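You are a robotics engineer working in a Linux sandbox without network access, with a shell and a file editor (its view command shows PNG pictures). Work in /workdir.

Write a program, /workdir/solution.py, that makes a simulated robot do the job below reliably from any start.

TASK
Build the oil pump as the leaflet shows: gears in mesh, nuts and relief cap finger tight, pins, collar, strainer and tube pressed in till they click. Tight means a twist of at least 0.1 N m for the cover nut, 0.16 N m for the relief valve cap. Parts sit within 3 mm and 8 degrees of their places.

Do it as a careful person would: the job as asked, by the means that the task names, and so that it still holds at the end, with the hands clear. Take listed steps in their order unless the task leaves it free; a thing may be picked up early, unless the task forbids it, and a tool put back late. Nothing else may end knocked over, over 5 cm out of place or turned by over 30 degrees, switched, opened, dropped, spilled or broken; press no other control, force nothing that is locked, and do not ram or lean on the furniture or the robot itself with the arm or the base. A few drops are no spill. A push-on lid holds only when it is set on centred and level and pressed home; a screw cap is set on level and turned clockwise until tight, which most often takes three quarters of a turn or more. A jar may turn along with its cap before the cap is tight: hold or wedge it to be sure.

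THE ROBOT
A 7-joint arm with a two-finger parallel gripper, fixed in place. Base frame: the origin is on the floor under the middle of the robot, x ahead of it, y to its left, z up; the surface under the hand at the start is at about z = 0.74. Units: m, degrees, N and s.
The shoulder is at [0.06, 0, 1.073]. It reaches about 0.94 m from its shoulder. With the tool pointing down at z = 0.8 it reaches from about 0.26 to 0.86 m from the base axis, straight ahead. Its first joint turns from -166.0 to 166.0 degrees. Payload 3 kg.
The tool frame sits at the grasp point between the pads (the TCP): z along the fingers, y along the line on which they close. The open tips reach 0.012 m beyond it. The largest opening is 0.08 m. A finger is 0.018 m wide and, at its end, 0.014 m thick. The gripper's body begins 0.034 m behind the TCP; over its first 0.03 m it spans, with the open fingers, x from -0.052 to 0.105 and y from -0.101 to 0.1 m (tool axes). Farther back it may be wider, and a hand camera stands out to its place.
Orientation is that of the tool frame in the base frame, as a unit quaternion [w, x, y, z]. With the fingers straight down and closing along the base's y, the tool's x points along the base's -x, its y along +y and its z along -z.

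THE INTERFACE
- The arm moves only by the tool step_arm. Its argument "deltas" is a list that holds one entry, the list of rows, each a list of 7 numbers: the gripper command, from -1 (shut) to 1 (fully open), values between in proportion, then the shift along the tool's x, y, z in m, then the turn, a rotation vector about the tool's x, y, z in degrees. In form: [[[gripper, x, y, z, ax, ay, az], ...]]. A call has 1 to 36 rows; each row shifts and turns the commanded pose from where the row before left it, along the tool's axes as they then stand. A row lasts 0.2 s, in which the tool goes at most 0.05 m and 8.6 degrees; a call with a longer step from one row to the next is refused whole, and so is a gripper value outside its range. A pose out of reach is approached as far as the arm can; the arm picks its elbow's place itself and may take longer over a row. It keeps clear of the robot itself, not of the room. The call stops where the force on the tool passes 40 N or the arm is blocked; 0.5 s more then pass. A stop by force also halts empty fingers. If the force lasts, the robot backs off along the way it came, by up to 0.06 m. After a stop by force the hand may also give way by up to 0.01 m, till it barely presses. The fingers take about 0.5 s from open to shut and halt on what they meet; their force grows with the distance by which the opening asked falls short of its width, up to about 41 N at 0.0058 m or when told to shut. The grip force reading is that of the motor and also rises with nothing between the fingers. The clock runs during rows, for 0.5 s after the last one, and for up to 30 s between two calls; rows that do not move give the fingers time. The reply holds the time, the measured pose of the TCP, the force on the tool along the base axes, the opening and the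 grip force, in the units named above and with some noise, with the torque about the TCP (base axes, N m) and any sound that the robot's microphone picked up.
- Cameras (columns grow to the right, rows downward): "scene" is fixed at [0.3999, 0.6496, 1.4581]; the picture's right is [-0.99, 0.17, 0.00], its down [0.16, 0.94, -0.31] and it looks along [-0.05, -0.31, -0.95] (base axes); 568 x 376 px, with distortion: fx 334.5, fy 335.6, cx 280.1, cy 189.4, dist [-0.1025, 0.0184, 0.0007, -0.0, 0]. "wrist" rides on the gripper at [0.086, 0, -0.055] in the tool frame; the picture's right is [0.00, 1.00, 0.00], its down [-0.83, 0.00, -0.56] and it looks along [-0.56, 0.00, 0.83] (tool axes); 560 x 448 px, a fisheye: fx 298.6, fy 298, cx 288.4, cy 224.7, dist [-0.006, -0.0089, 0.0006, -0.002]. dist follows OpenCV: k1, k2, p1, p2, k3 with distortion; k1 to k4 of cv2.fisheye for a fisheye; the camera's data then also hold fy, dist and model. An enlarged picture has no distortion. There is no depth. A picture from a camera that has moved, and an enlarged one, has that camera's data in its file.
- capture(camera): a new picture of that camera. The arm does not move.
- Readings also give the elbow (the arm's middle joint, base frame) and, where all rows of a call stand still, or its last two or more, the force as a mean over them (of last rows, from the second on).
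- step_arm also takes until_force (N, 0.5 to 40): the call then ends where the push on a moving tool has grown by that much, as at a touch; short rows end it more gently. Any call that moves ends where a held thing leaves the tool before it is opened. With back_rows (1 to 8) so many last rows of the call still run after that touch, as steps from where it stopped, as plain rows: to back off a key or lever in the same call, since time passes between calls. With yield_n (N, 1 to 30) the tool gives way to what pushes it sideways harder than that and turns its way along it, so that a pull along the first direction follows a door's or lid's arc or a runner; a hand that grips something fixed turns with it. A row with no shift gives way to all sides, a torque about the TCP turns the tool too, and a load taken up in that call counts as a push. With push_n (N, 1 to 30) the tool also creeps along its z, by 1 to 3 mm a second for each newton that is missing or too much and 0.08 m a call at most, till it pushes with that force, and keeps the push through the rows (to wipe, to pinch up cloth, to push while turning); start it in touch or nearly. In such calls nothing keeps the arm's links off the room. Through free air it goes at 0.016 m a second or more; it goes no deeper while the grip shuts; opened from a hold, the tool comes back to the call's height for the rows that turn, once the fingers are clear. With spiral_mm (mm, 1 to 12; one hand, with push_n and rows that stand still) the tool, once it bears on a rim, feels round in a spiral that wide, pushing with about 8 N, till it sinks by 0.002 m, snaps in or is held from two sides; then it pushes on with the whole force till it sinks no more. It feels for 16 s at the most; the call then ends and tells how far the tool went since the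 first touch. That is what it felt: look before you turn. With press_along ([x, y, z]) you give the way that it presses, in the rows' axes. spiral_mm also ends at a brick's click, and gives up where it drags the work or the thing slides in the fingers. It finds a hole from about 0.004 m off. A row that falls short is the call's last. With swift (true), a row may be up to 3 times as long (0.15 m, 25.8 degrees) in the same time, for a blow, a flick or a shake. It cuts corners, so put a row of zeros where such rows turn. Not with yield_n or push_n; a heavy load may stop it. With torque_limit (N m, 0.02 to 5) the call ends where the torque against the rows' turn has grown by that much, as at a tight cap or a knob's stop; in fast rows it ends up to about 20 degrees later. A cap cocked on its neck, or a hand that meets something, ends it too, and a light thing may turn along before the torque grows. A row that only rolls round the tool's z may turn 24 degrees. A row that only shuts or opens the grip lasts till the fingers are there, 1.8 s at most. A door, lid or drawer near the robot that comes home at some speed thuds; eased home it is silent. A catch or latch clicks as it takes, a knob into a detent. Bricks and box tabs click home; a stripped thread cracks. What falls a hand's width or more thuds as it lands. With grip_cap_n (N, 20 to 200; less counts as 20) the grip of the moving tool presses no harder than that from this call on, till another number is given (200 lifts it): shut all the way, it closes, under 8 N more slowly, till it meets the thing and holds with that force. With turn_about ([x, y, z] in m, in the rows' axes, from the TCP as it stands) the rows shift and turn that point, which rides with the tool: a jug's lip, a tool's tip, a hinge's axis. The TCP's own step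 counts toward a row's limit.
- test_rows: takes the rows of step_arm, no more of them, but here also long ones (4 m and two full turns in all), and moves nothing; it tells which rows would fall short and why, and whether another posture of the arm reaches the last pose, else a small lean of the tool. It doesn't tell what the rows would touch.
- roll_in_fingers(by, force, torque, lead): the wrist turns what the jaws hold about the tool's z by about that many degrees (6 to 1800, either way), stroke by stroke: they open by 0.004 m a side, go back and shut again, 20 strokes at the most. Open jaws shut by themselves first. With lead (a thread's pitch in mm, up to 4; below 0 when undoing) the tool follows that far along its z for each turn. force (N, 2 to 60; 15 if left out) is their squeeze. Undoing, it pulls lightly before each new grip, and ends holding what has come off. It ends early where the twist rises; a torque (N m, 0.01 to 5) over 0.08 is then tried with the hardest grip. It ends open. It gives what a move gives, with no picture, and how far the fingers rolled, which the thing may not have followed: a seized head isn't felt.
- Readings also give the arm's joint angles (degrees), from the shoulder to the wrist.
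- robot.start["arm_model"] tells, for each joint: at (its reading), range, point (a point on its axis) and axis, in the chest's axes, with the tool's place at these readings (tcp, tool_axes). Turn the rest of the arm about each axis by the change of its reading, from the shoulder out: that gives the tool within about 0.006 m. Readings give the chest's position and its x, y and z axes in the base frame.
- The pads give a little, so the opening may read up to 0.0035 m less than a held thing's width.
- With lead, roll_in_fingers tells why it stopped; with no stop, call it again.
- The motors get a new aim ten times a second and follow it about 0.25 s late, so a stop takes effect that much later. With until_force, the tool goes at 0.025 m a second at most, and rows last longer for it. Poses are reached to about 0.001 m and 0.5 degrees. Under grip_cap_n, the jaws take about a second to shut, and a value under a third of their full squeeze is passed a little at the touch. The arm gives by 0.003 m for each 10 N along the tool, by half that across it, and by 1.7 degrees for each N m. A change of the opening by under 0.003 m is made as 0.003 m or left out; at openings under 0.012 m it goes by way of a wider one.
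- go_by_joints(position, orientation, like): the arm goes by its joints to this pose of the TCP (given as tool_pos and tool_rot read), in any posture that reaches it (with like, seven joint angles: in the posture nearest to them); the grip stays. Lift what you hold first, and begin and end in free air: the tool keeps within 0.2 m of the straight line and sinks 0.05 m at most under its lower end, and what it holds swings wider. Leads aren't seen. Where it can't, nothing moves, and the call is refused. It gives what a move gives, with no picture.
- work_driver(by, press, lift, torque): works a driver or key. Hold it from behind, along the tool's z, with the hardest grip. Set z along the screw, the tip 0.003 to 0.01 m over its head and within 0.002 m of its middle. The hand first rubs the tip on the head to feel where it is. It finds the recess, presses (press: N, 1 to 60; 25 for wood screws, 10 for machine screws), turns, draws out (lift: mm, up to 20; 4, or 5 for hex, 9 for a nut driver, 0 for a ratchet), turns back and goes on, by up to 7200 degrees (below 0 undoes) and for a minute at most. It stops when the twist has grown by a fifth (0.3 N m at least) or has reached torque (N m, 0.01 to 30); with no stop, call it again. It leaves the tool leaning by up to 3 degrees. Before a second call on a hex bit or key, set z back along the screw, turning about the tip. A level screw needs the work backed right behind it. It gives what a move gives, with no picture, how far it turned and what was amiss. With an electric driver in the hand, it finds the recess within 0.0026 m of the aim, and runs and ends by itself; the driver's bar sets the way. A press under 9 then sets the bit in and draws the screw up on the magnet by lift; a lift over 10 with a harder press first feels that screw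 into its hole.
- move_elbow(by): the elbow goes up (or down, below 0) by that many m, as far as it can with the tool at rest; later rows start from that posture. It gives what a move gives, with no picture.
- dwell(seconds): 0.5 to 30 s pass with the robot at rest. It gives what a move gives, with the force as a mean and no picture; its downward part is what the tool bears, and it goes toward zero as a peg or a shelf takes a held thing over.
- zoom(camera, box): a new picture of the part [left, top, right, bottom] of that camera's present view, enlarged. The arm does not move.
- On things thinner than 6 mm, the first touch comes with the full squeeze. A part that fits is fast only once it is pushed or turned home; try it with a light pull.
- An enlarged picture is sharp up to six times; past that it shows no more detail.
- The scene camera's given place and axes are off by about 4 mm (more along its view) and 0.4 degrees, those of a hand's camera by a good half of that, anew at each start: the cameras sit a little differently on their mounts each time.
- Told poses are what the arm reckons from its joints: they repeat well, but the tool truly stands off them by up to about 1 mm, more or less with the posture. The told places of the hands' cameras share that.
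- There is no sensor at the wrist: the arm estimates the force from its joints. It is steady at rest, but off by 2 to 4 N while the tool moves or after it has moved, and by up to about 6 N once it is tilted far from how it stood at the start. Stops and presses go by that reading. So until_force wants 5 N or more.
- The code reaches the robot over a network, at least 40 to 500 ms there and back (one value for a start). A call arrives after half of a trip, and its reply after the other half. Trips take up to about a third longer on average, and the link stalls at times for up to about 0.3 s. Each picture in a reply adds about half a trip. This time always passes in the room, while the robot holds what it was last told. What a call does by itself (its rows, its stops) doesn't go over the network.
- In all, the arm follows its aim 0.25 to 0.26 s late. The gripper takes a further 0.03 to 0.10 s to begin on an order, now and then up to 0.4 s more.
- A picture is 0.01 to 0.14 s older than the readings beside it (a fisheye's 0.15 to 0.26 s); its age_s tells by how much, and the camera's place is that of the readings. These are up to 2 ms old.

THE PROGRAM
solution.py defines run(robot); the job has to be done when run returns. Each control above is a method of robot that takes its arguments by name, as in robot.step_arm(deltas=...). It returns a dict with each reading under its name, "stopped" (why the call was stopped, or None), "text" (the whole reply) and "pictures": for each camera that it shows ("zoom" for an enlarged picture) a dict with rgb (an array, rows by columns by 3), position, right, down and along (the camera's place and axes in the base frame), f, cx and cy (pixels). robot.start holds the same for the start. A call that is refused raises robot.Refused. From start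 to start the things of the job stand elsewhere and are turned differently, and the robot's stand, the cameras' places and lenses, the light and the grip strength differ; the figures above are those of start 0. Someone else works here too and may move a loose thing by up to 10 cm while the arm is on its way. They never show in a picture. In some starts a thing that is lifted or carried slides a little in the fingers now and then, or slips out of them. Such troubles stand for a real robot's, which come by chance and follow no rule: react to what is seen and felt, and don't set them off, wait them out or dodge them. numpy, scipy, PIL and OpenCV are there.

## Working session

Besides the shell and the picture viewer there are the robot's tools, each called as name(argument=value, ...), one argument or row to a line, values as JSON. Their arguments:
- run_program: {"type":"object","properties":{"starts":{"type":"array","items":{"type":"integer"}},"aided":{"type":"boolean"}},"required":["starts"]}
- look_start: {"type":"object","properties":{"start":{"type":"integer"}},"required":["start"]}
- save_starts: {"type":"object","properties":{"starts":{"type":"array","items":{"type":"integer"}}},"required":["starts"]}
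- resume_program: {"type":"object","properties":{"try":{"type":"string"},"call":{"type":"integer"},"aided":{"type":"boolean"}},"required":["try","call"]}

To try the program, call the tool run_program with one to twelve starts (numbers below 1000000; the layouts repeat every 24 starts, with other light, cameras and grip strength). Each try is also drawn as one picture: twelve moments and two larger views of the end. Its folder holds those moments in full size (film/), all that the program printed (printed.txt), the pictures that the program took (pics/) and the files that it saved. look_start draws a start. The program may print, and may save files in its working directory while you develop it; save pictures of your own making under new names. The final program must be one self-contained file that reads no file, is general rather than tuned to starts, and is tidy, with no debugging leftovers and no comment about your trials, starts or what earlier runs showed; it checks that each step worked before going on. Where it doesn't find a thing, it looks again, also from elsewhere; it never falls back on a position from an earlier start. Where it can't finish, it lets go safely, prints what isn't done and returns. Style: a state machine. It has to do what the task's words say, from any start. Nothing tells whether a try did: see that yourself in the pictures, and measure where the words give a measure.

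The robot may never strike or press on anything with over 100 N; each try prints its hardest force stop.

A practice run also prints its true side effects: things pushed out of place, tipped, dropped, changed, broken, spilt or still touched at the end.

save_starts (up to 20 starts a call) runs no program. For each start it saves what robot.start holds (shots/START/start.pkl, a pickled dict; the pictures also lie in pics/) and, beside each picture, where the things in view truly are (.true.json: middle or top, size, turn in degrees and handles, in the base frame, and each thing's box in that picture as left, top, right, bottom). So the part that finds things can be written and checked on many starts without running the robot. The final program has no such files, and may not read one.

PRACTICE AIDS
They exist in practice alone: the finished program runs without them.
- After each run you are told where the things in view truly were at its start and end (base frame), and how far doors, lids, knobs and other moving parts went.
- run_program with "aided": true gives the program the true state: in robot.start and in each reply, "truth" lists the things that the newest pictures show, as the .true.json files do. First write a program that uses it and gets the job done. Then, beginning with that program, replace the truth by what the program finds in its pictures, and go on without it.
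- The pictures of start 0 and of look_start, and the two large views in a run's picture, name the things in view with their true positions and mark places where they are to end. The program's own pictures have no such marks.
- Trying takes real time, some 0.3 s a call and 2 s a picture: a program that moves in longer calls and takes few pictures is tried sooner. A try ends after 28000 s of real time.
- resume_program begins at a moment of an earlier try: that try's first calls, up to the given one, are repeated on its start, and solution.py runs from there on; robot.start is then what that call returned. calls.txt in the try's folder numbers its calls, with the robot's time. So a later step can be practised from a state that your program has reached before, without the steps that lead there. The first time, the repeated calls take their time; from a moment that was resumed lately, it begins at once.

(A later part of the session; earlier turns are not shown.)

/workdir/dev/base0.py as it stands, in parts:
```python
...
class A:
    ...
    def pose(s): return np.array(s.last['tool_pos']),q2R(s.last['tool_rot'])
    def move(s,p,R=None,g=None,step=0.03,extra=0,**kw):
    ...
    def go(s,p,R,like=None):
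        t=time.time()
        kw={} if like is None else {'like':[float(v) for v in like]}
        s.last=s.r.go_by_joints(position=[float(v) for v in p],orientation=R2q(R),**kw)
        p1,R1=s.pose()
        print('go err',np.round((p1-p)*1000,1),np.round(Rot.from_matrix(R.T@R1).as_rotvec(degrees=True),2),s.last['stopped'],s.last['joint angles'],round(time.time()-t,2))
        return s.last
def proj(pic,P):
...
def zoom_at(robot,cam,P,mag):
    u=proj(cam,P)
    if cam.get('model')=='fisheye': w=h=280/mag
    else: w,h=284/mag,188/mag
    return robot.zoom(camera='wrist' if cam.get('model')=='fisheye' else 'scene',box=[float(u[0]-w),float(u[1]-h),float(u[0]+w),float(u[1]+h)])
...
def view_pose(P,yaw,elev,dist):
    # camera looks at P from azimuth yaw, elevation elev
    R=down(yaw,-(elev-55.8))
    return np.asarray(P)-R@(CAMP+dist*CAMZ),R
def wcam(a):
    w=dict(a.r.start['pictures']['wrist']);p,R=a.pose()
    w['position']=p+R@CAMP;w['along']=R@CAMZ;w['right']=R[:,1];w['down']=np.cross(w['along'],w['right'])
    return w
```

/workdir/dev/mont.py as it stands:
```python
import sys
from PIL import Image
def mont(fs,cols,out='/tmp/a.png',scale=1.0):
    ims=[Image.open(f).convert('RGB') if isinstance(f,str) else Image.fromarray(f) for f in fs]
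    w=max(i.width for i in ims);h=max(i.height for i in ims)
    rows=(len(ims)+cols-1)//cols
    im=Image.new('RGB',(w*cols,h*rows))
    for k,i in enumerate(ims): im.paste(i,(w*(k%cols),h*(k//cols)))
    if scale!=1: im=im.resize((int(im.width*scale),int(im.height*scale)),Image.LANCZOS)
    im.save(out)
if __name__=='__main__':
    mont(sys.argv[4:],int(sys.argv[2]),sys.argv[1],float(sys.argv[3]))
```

View /tmp/a.png

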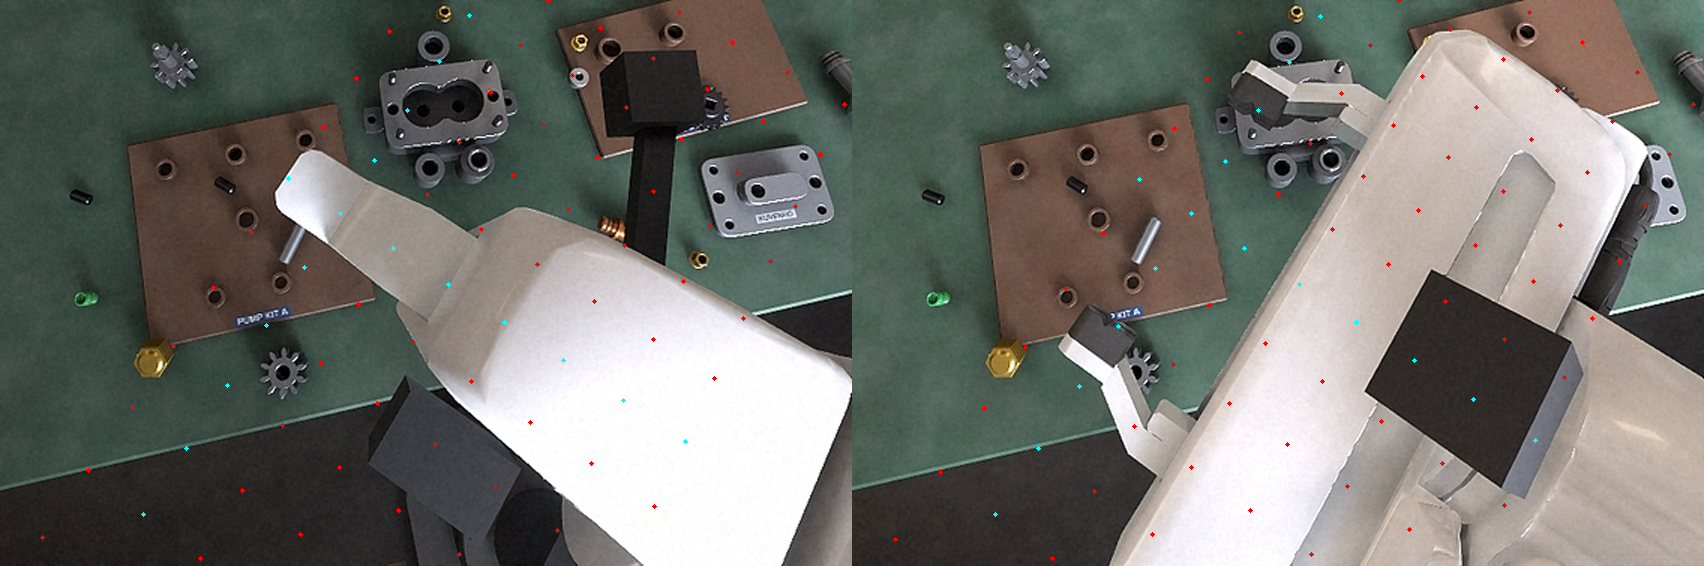

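View /tmp/b.png

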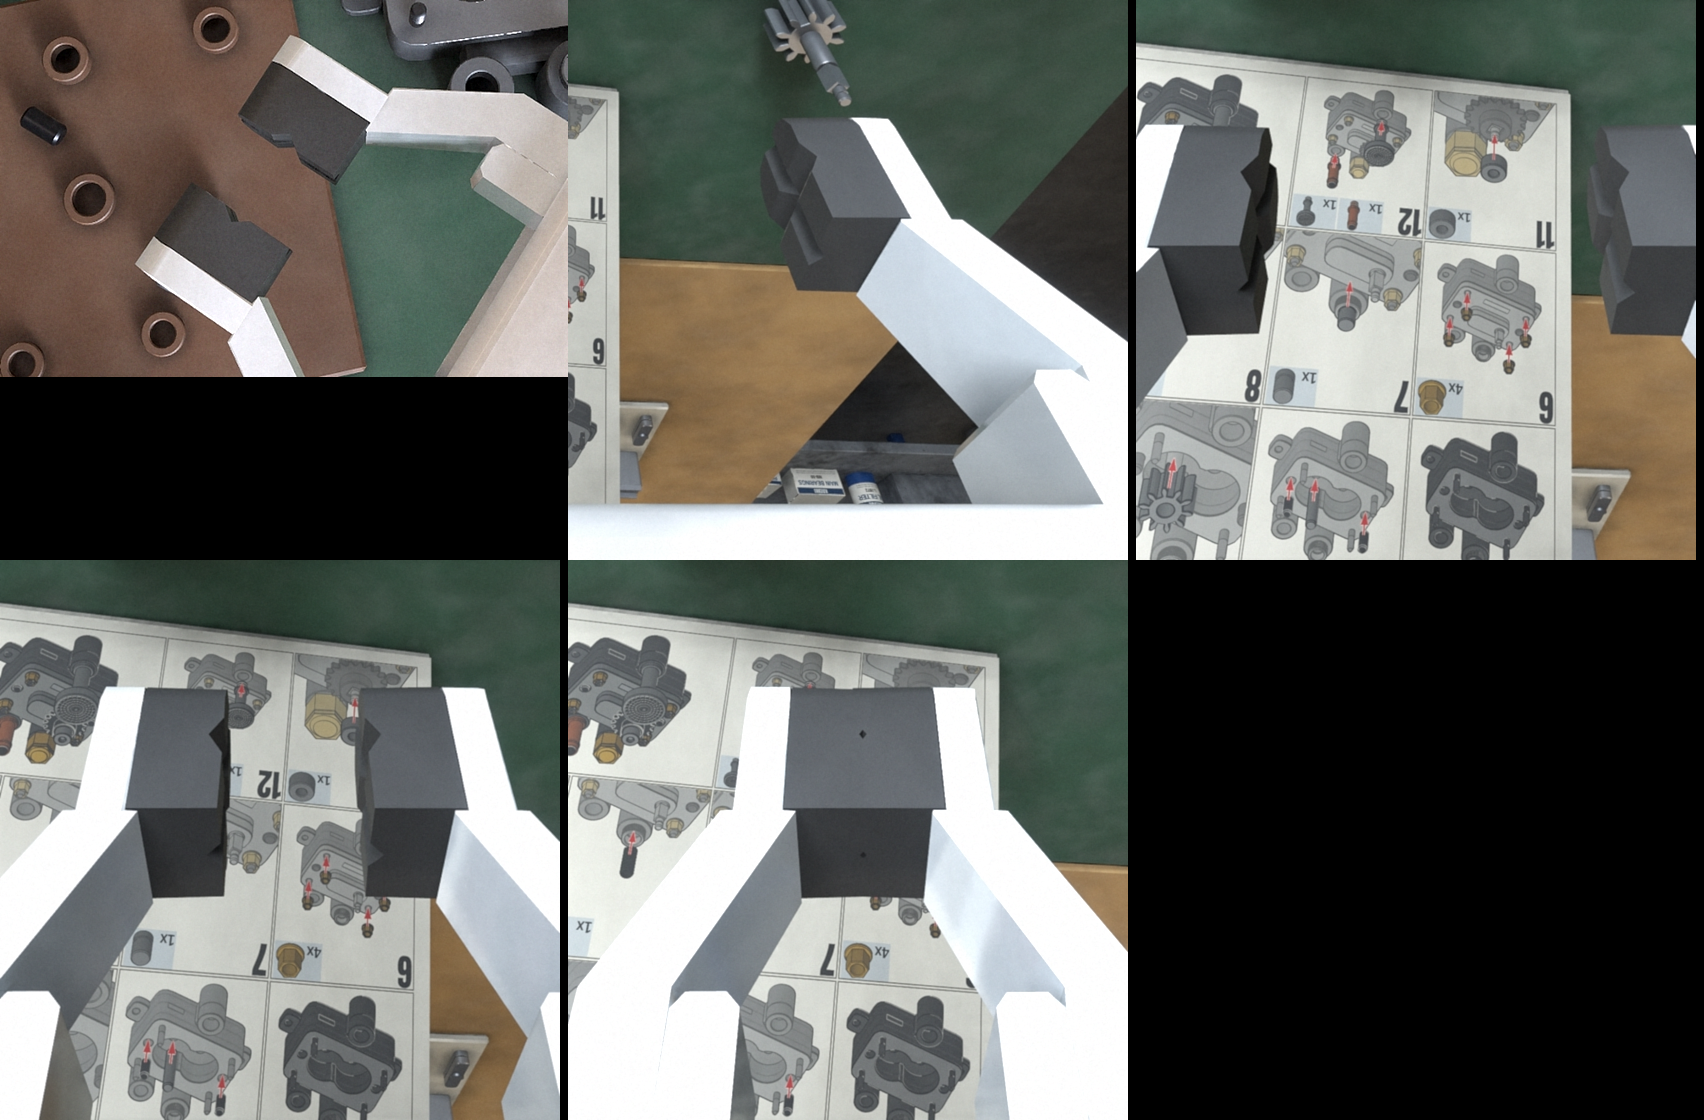

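```bash
cd /workdir
cat >> dev/base0.py <<'EOF'
class Kin:
    def __init__(s,start):
        m=start['arm_model'];c=np.array(start['chest position'])
        s.q0=np.radians(m['at']);s.lim=np.radians(m['range']);s.pt=np.array(m['point'])+c;s.ax=np.array(m['axis']);s.ax/=np.linalg.norm(s.ax,axis=1)[:,None]
        s.tcp=np.array(m['tcp'])+c;s.R0=Rot.from_matrix(np.array(m['tool_axes']).T).as_matrix()
    def fk(s,q):
        R=np.eye(3);t=np.zeros(3);P=[];Ax=[]
        Rs=Rot.from_rotvec(s.ax*(q-s.q0)[:,None]).as_matrix()
        for i in range(7):
            P.append(R@s.pt[i]+t);Ax.append(R@s.ax[i])
            t=t+R@(s.pt[i]-Rs[i]@s.pt[i]);R=R@Rs[i]
        return R@s.tcp+t,R@s.R0,np.array(P),np.array(Ax)
    def ik(s,p,R,q,it=60):
        q=np.array(q,float)
        for _ in range(it):
            pc,Rc,P,Ax=s.fk(q)
            e=np.r_[p-pc,0.3*Rot.from_matrix(R@Rc.T).as_rotvec()]
            if np.abs(e).max()<2e-4: return q
            J=np.vstack([np.cross(Ax,pc-P).T,0.3*Ax.T])
            dq=J.T@np.linalg.solve(J@J.T+1e-4*np.eye(6),e)
            dq*=min(1,0.4/np.abs(dq).max())
            q=np.clip(q+dq,s.lim[:,0]+0.05,s.lim[:,1]-0.05)
        return None
    def natural(s,p,R):
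        az=np.arctan2(p[1],p[0]-0.06);yaw=np.arctan2(R[1,0],R[0,0])
        j7=(az-yaw+np.pi+np.radians(225))%(2*np.pi)-np.radians(225)
        return s.ik(p,R,[az,0.3,0,2.0,0,0.9,np.clip(j7,-3.5,2.0)])
EOF
cat dev/base0.py > solution.py; cat >> solution.py <<'EOF'
import json
def run(robot):
    a=A(robot);k=Kin(robot.start);log=[]
    T={'body':([0.412,0.535,0.774],0.2),'idler':([0.092,0.525,0.752],0.075),'drive':([0.289,0.815,0.785],0.11),'cover':([0.532,0.187,0.753],0.16),'plunger':([0.243,0.368,0.751],0.04),
    'spring':([0.038,0.739,0.755],0.045),'sprocket':([0.578,0.286,0.756],0.075),'spindle':([0.204,0.592,0.755],0.065),'pin':([0.115,0.815,0.746],0.04),'nut':([0.307,0.425,0.746],0.04),'cap':([0.03,0.644,0.757],0.055),
    'collar':([0.53,0.423,0.754],0.04),'strainer':([0.692,0.161,0.76],0.11),'tube':([0.425,0.30,0.752],0.09),'boardA':([0.185,0.665,0.748],0.32),'boardB':([0.60,0.335,0.748],0.27)}
    for name,(P,size) in T.items():
        P=np.array(P);az=np.degrees(np.arctan2(P[1],P[0]-0.06))
        views=[(az+90,90,0.22),(az+180,32,0.26),(az+110,32,0.26),(az+250,32,0.26)]
        if name.startswith('board'): views=[(az+90,90,0.33),(az+180,50,0.36)]
        if name=='body': views=[(az+180,55.8,0.27),(az+90,90,0.3),(az+90,55.8,0.27),(az+270,55.8,0.27),(az+270,80,0.3),(az+180,80,0.3),(az+180,32,0.28),(az+130,35,0.28),(az+230,35,0.28),(az+30,80,0.3)]
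        for yaw,el,d in views:
            p,R=view_pose(P,yaw,el,d)
            q=k.natural(p,R)
            if q is None: print('no ik',name,yaw,el);continue
            p0,R0=a.pose()
            try:
                if p0[2]<0.95: a.move(p0+[0,0,0.96-p0[2]])
                a.go([p[0],p[1],max(p[2],0.96)],R,np.degrees(q))
                a.move(p,R,extra=2)
            except robot.Refused as e: print(name,e);continue
            r=zoom_at(robot,wcam(a),P,min(6,d/size*560/298.6))
            Image.fromarray(r['pictures']['zoom']['rgb']).save(f'v_{name}_{len(log):02d}.png')
            log.append(dict(name=name,file=f'v_{name}_{len(log):02d}.png',pic={k_:(v.tolist() if hasattr(v,'tolist') else v) for k_,v in r['pictures']['zoom'].items() if k_!='rgb'},tool_pos=a.last['tool_pos'],tool_rot=a.last['tool_rot'],q=a.last['joint angles'],truth=r['truth']))
            json.dump(log,open('log.json','w'))
EOF
```

```text
(no output)
```

run_program(
  starts=[1],
  aided=true,
)

```text
start 1: the program ran to its end; ended at 422 s after 212 calls; force stops 0; side effects: none; picture: runs/006_start1/film.png
truly, at the start (base frame, m): oil pump body middle [0.412, 0.535, 0.774], turned 131.0 degrees; idler gear middle [0.092, 0.525, 0.752], turned -40.0 degrees; drive gear middle [0.289, 0.815, 0.785], turned -156.0 degrees; pump cover middle [0.532, 0.187, 0.753], turned -48.0 degrees; relief plunger middle [0.243, 0.368, 0.751], turned 15.0 degrees; relief spring middle [0.038, 0.739, 0.755], turned 97.0 degrees; drive sprocket middle [0.578, 0.286, 0.756], turned -166.0 degrees; idler spindle middle [0.204, 0.592, 0.755], turned 102.0 degrees; dowel pin middle [0.211, 0.688, 0.754], turned -177.0 degrees; dowel pin middle [0.115, 0.815, 0.746], turned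 14.0 degrees; cover nut middle [0.307, 0.425, 0.746], turned 68.0 degrees; cover nut middle [0.425, 0.216, 0.746], turned 156.0 degrees; cover nut middle [0.57, 0.442, 0.754], turned 163.0 degrees; relief valve cap middle [0.03, 0.644, 0.757], turned -28.0 degrees; retaining collar middle [0.53, 0.423, 0.754], turned -161.0 degrees; pickup strainer middle [0.692, 0.161, 0.76], turned 55.0 degrees
truly, at the end (base frame, m): oil pump body middle [0.412, 0.535, 0.774], turned 131.0 degrees; idler gear middle [0.092, 0.525, 0.752], turned -40.0 degrees; drive gear middle [0.289, 0.815, 0.785], turned -156.0 degrees; pump cover middle [0.532, 0.187, 0.753], turned -48.0 degrees; relief plunger middle [0.243, 0.368, 0.751], turned 15.0 degrees; relief spring middle [0.038, 0.739, 0.755], turned 97.0 degrees; drive sprocket middle [0.578, 0.286, 0.756], turned -166.0 degrees; idler spindle middle [0.204, 0.592, 0.755], turned 102.0 degrees; dowel pin middle [0.211, 0.688, 0.754], turned -177.0 degrees; dowel pin middle [0.115, 0.815, 0.746], turned 14.0 degrees; cover nut middle [0.518, 0.594, 0.746], turned -48.0 degrees; cover nut middle [0.307, 0.425, 0.746], turned 68.0 degrees; cover nut middle [0.425, 0.216, 0.746], turned 156.0 degrees; cover nut middle [0.57, 0.442, 0.754], turned 163.0 degrees; relief valve cap middle [0.03, 0.644, 0.757], turned -28.0 degrees; retaining collar middle [0.53, 0.423, 0.754], turned -161.0 degrees
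7 -0.01] None [] 1.56
move 3 err [-0.4 -0.8 -0.2] [0. 0. 0.] None [] 1.27
go err [ 0.  -0.4  0.3] [-0.04 -0.22  0.04] None [64.0, 16.5, -6.4, 115.3, -29.3, 50.3, 105.4] 3.1
move 3 err [-0.1  0.2 -0.4] [-0.15  0.17  0.18] None [] 1.05
move 3 err [ 0.6  0.6 -0.5] [ 0.13  0.1  -0.06] None [] 1.4
go err [ 0.  -0.6  0. ] [ 0.11 -0.05  0.22] None [12.0, 16.9, 14.7, 115.5, 26.1, 49.3, -103.1] 4.42
move 3 err [0.  0.9 0.3] [-0.34 -0.12 -0.37] None [] 1.17
move 3 err [-0.4 -0.5 -0.6] [0.14 0.2  0.07] None [] 1.06
go err [-0.  -0.2 -0.3] [ 0.03  0.11 -0.07] None [-9.3, 29.9, 14.0, 96.2, 29.6, 65.0, 63.7] 3.09
move 3 err [-0.1 -0.2  0.2] [ 0.08  0.11 -0.22] None [] 1.59
move 3 err [-0.4  0.5  0.7] [-0.03 -0.15  0.16] None [] 1.02
go err [-0.1  0.4 -0.5] [ 0.16 -0.26 -0.31] None [9.1, 0.9, 5.1, 145.6, -1.5, 9.5, 1.0] 1.48
move 3 err [-0.4  0.1  0.6] [-0.2   0.14  0.48] None [] 1.1
move 3 err [-0.5 -0.5  0.2] [0.   0.02 0.01] None [] 1.07
go err [-0.2 -0.4 -0.4] [-0.12  0.1   0.01] None [41.4, 19.7, -12.5, 111.3, -25.7, 50.3, 102.1] 1.8
move 3 err [0.2 0.4 0.5] [ 0.08 -0.01 -0.03] None [] 0.99
move 3 err [-0.3 -0.7 -0.1] [ 0.05  0.1  -0.01] None [] 1.12
go err [-0.1  0.4 -0.2] [-0.14 -0.13 -0.04] None [-15.7, 20.1, 15.6, 111.1, 24.4, 50.2, -101.4] 3.19
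move 3 err [ 0.5 -0.2 -0.1] [0.1  0.18 0.24] None [] 1.83
move 3 err [-0.7 -0.3 -0.3] [ 0.01  0.16 -0.  ] None [] 1.05
go err [-0.  -0.   0.1] [-0.1  -0.07  0.05] None [15.4, 2.4, 8.9, 134.2, 38.4, 59.7, 50.3] 2.97
move 3 err [-0.2 -0.2  0.1] [-0.1  -0.07  0.05] None [] 1.1
no ik tube 219.41739424346892 32
no ik tube 149.41739424346892 32
move 3 err [-0.7  0.2 -0.3] [ 0.07 -0.18 -0.03] None [] 1.77
go err [-0.1  0.1  0. ] [-0.13  0.11 -0.19] None [14.0, -6.3, 4.3, 144.5, 33.6, 47.7, -115.5] 3.09
move 3 err [-0.2  0.5 -0.4] [-0.09  0.    0.29] None [] 1.4
move 3 err [-0.1 -1.2  0.3] [0.08 0.1  0.08] None [] 1.89
go err [0.2 0.2 0.5] [-0.13 -0.09  0.12] None [61.2, 32.0, 8.2, 88.5, 31.2, 70.0, 65.6] 4.94
move 1 err [-0.1 -0.4 -0.6] [-0.09  0.02  0.01] None [] 1.05
go err [-0.1 -0.3 -0.2] [-0.07 -0.06 -0.24] None [74.4, 2.4, 4.9, 132.1, -0.3, 39.5, 0.0] 2.22
move 1 err [ 0.1 -0.2 -0.3] [-0.13  0.03 -0.07] None [] 1.05
go err [ 0.4 -0.8 -0.1] [0.14 0.05 0.08] None [13.9, 24.9, 6.6, 99.3, 33.4, 67.8, 62.1] 2.54
move 1 err [-0.6  0.8 -0.2] [ 0.13 -0.06 -0.08] None [] 0.97
go err [-0.6  0.1 -0.2] [-0.09 -0.18 -0.15] None [25.6, -4.0, 6.2, 140.2, 0.9, 37.8, -0.8] 2.88
move 1 err [-0.3 -0.  -0.4] [-0.12 -0.08 -0.04] None [] 1.06
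```

```bash
cd /workdir; cd runs/006_start1; ls v_* | tr '\n' ' '; python3 ../../dev/mont.py /tmp/a.png 4 0.8 v_pin* v_nut* v_collar* ; python3 ../../dev/mont.py /tmp/b.png 4 0.8 v_drive* v_idler* v_sprocket*
```

```text
v_boardA_51.png v_boardA_52.png v_boardB_53.png v_boardB_54.png v_body_00.png v_body_01.png v_body_02.png v_body_03.png v_body_04.png v_body_05.png v_body_06.png v_body_07.png v_body_08.png v_body_09.png v_cap_37.png v_cap_38.png v_cap_39.png v_cap_40.png v_collar_41.png v_collar_42.png v_collar_43.png v_collar_44.png v_cover_16.png v_cover_17.png v_drive_13.png v_drive_14.png v_drive_15.png v_idler_10.png v_idler_11.png v_idler_12.png v_nut_35.png v_nut_36.png v_pin_32.png v_pin_33.png v_pin_34.png v_plunger_18.png v_plunger_19.png v_spindle_28.png v_spindle_29.png v_spindle_30.png v_spindle_31.png v_spring_20.png v_spring_21.png v_spring_22.png v_spring_23.png v_sprocket_24.png v_sprocket_25.png v_sprocket_26.png v_sprocket_27.png v_strainer_45.png v_strainer_46.png v_strainer_47.png v_strainer_48.png v_tube_49.png v_tube_50.png 
```

View /tmp/a.png

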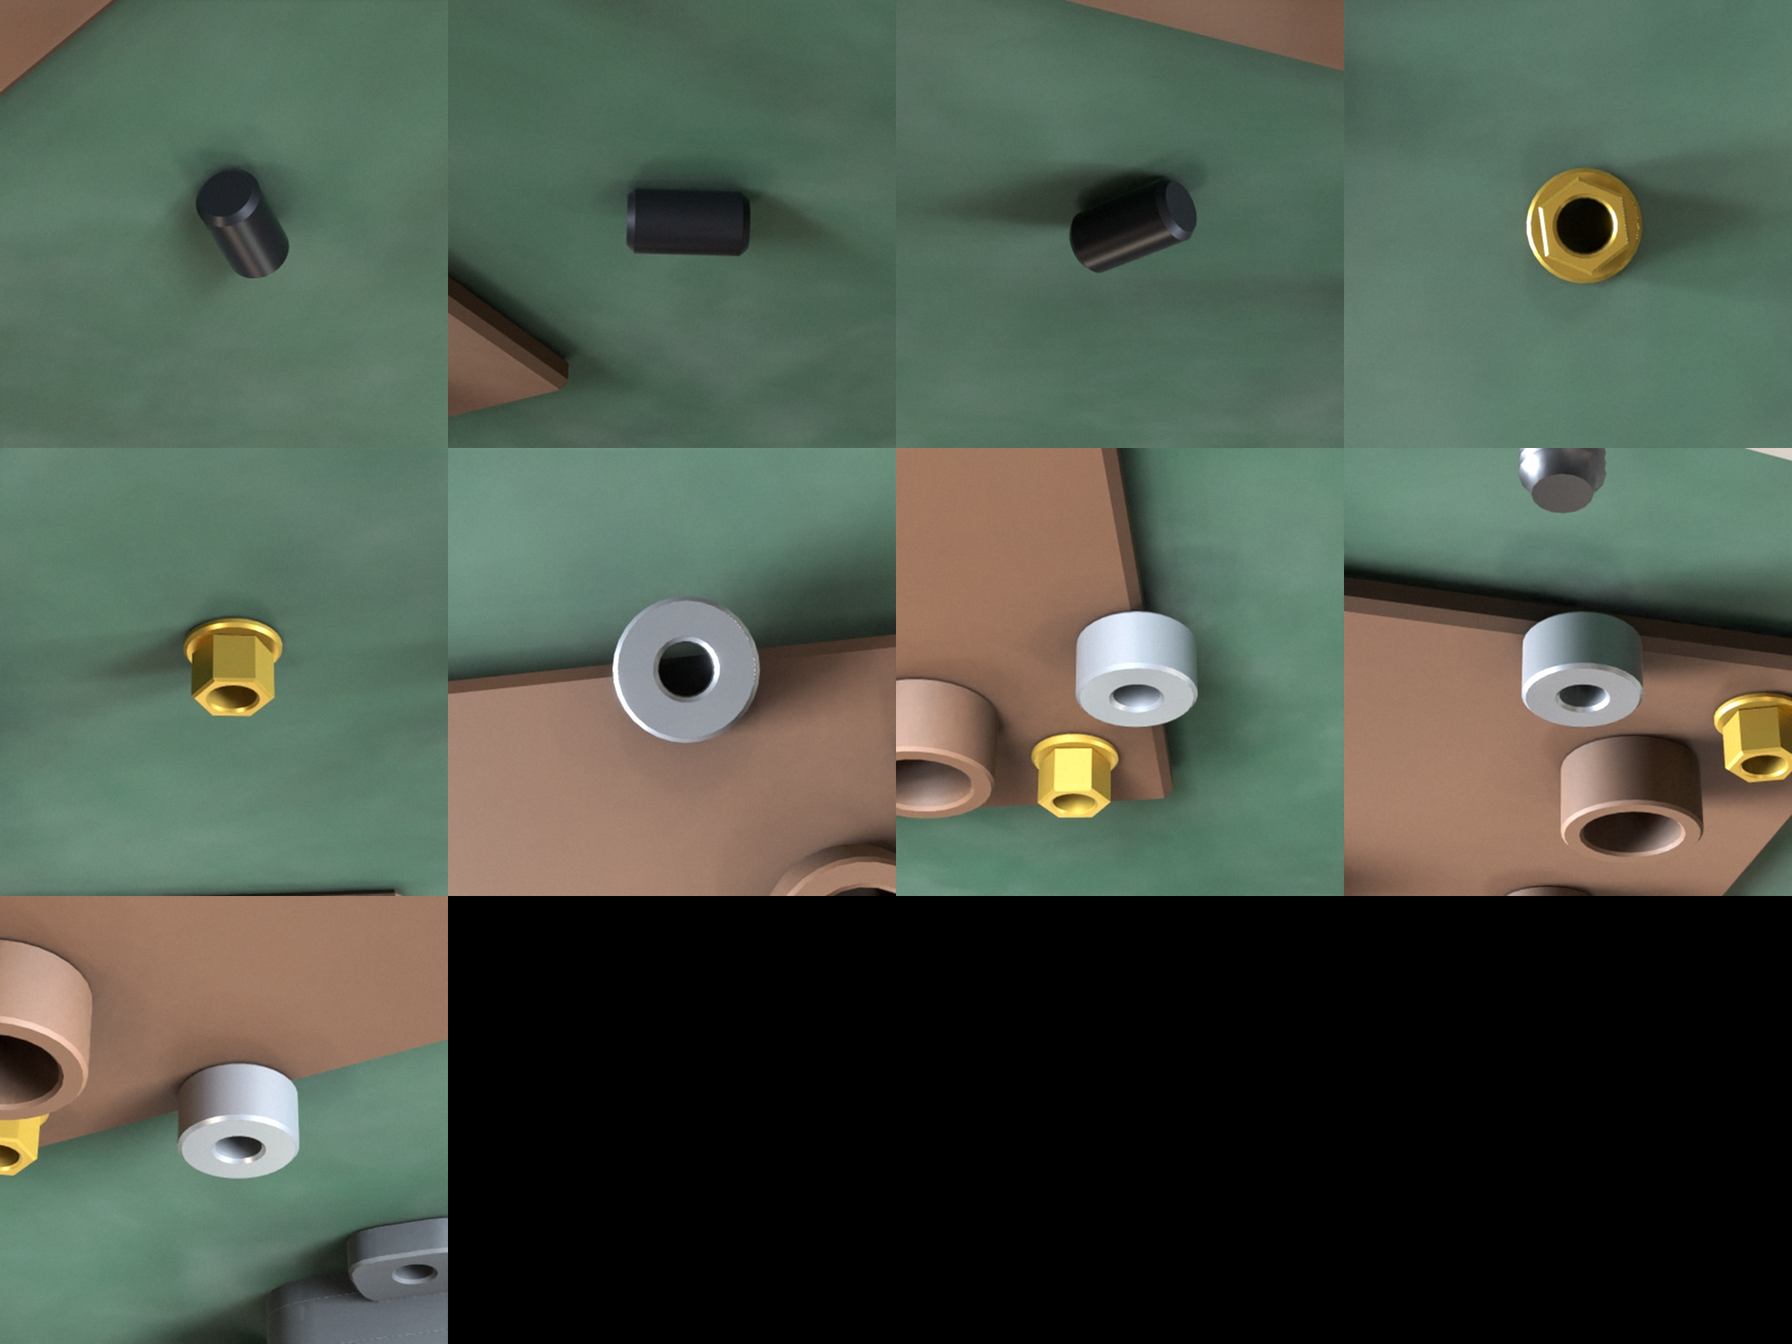

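View /tmp/b.png

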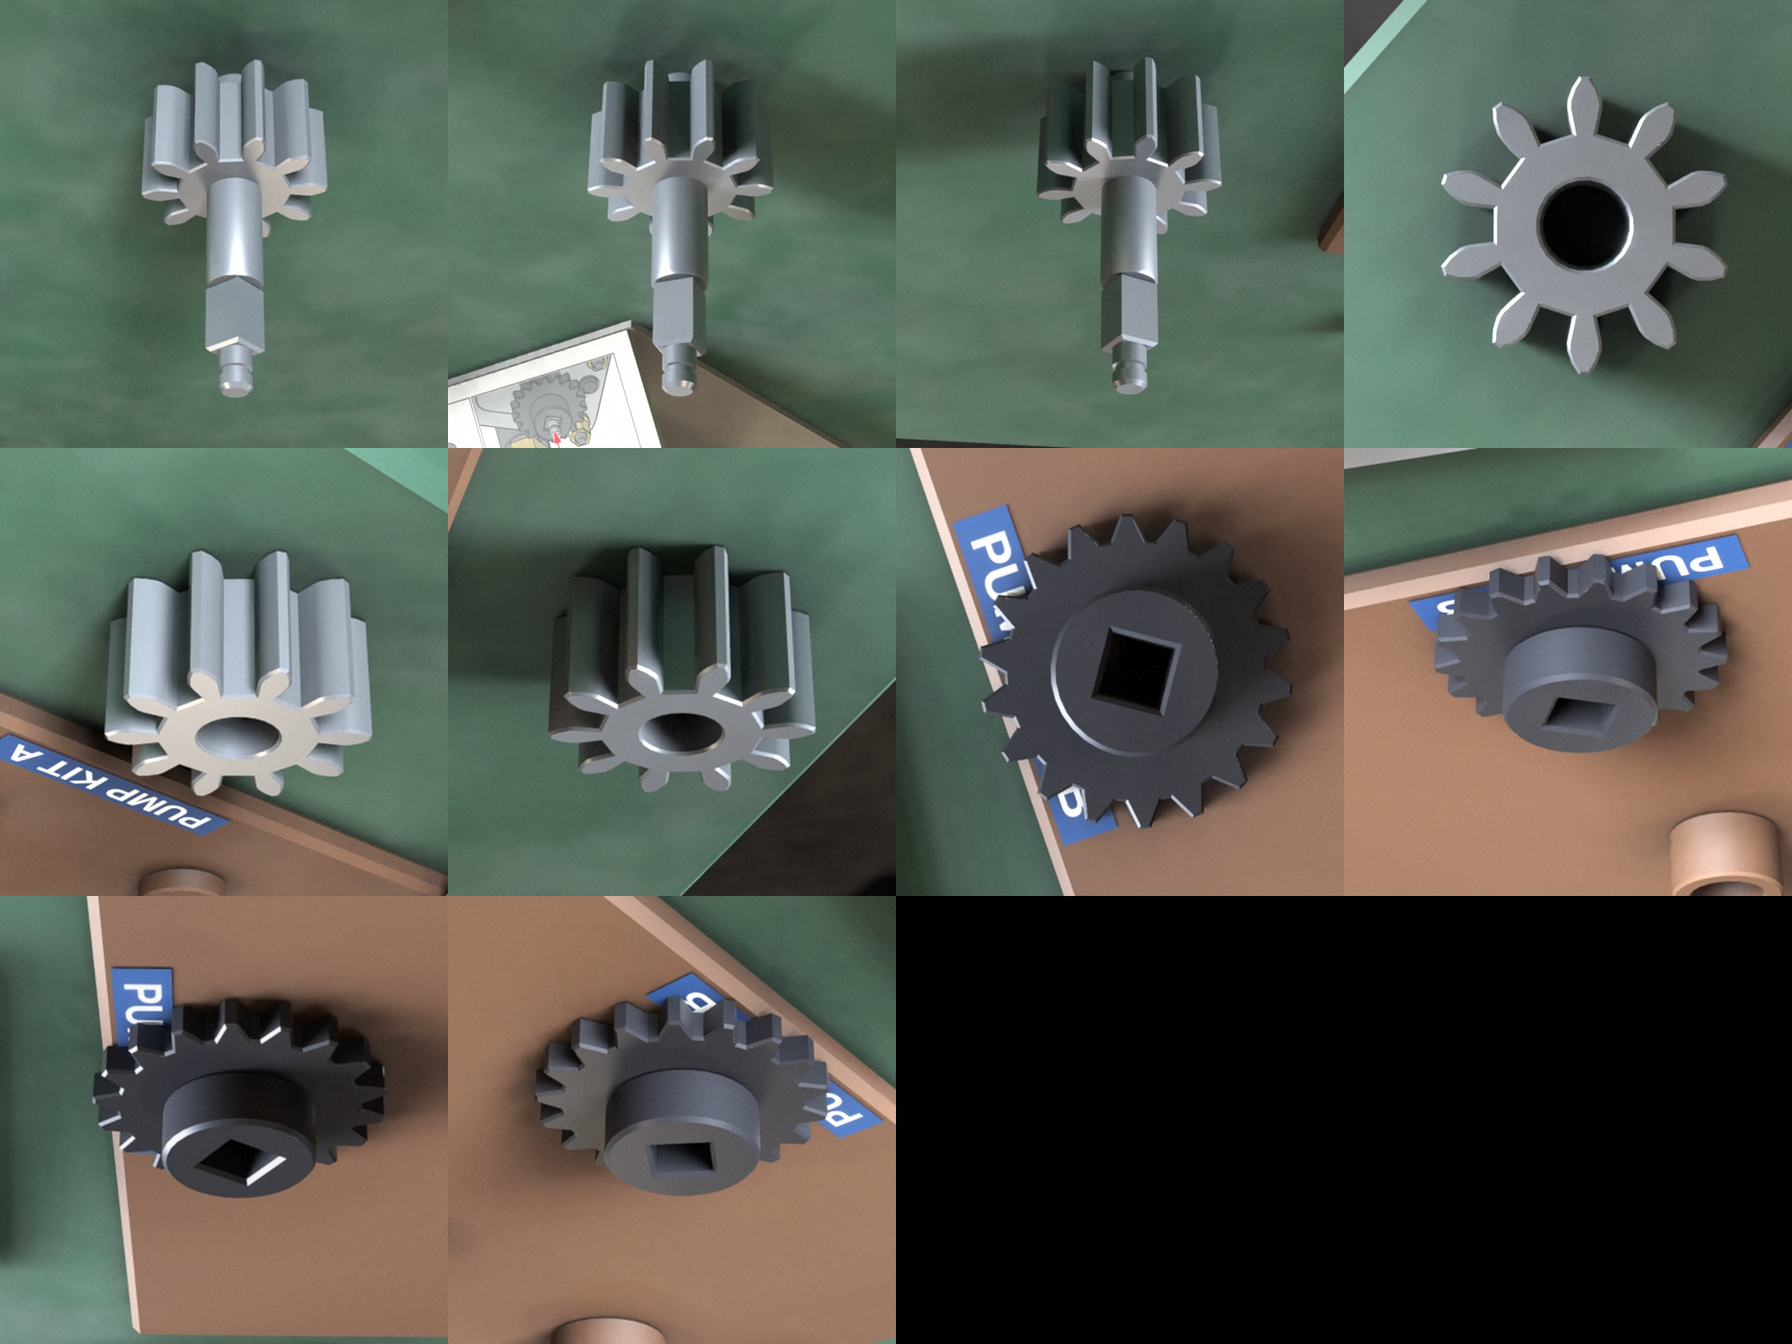

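```bash
cd /workdir/runs/006_start1; python3 ../../dev/mont.py /tmp/a.png 4 0.75 v_plunger_19.png v_spring_20.png v_spring_21.png v_spindle_29.png v_cap_37.png v_cap_38.png v_tube_49.png v_tube_50.png v_strainer_45.png v_strainer_46.png v_strainer_47.png v_strainer_48.png; python3 ../../dev/mont.py /tmp/b.png 3 1 v_body_01.png v_body_06.png v_body_07.png v_cover_16.png v_cover_17.png v_boardA_51.png
```

```text
(no output)
```

View /tmp/a.png

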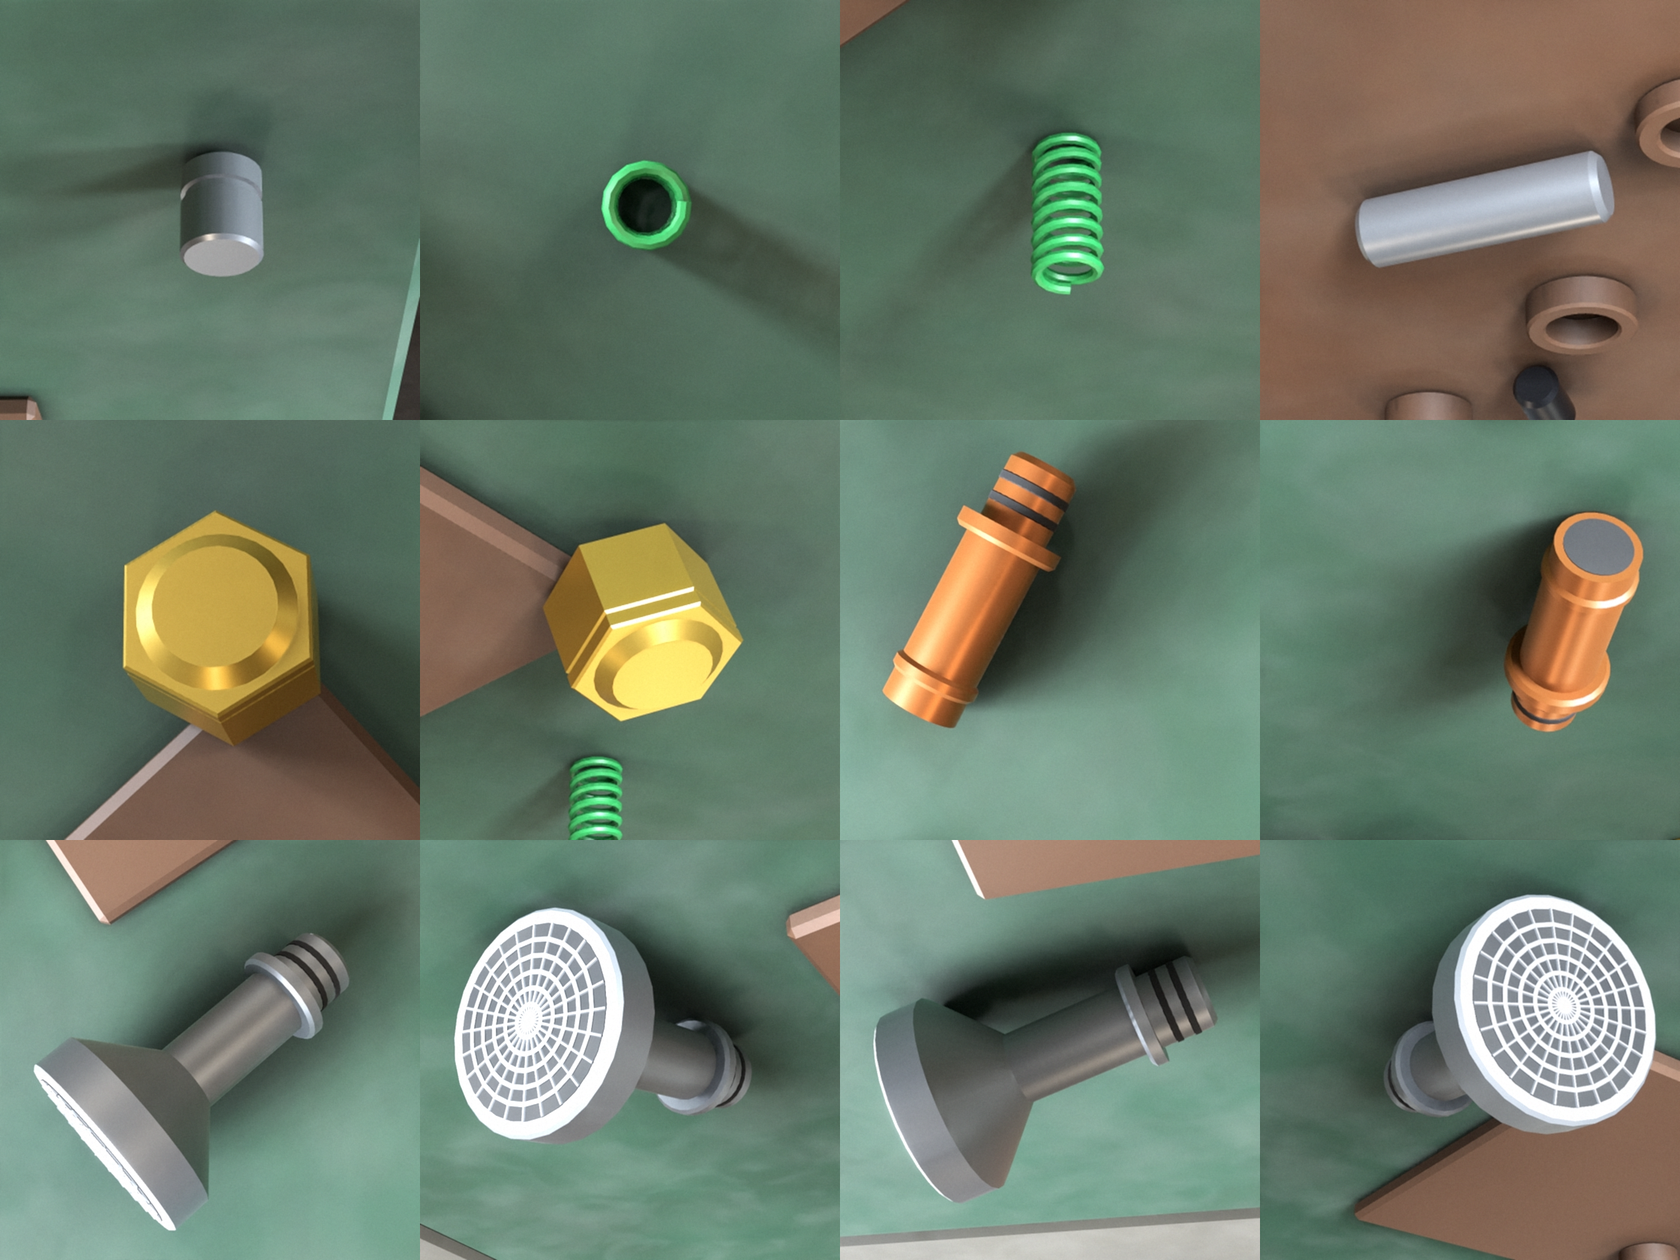

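View /tmp/b.png

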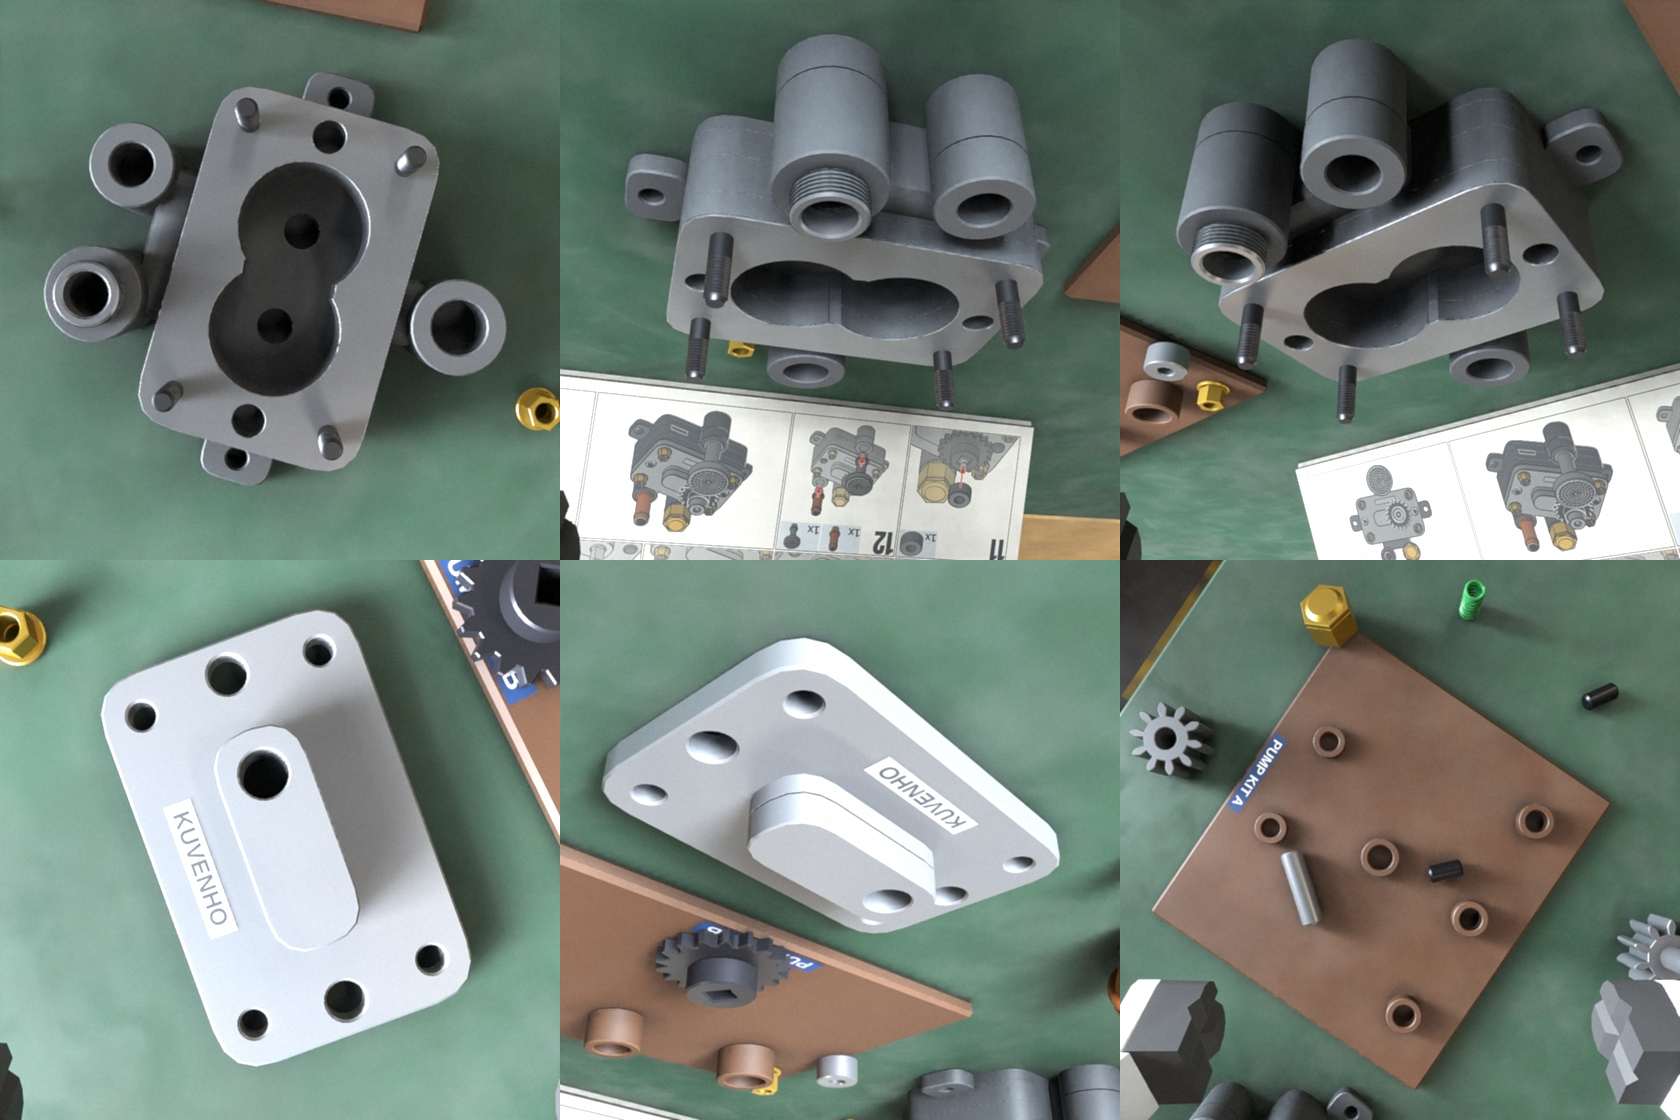

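```bash
cd /workdir; cat > dev/util.py <<'EOF'
import sys,json,glob,numpy as np,cv2
sys.path.insert(0,'/workdir/dev')
from base0 import *
from mont import mont
def load_log(d):
    L=json.load(open(d+'/log.json'))
    for e in L:
        e['pic']={k:(np.array(v) if isinstance(v,list) else v) for k,v in e['pic'].items()}
        e['pic']['rgb']=cv2.imread(d+'/'+e['file'])[:,:,::-1].copy()
    return L
def rect(pic,o,ex,ey,xr,yr,res,step=10,project=None):
    """picture laid on the plane o+x*ex+y*ey (mm), with a grid; res px per mm"""
    xs=np.arange(xr[0],xr[1],1/res);ys=np.arange(yr[1],yr[0],-1/res)
    X,Y=np.meshgrid(xs,ys)
    P=np.asarray(o)+1e-3*(X[...,None]*ex+Y[...,None]*ey)
    u=(project(P) if project else proj(pic,P)).astype(np.float32)
    im=cv2.remap(pic['rgb'],u[...,0],u[...,1],cv2.INTER_CUBIC)
    ov=im.copy()
    for x in range(int(np.ceil(xr[0]/step))*step,int(xr[1])+1,step):
        c=int(round((x-xr[0])*res));cv2.line(ov,(c,0),(c,im.shape[0]),(255,0,0),1)
    for y in range(int(np.ceil(yr[0]/step))*step,int(yr[1])+1,step):
        c=int(round((yr[1]-y)*res));cv2.line(ov,(0,c),(im.shape[1],c),(255,0,0),1)
    im=cv2.addWeighted(im,0.75,ov,0.25,0)
    for x in range(int(np.ceil(xr[0]/step))*step,int(xr[1])+1,step):
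        cv2.putText(im,str(x),(int((x-xr[0])*res)-8,10),0,0.35,(255,255,0))
    for y in range(int(np.ceil(yr[0]/step))*step,int(yr[1])+1,step):
        cv2.putText(im,str(y),(0,int((yr[1]-y)*res)+3),0,0.35,(255,255,0))
    return im
EOF
python3 - <<'EOF'
import sys;sys.path.insert(0,'/workdir/dev')
from util import *
L=load_log('runs/006_start1')
a=np.radians(131);ex=np.array([np.cos(a),np.sin(a),0]);ey=np.array([-np.sin(a),np.cos(a),0])
ims=[rect(L[i]['pic'],[0.412,0.535,0.783],ex,ey,(-100,100),(-100,100),4.2) for i in (1,0)]
mont(ims,2)
EOF
```

```text
(no output)
```

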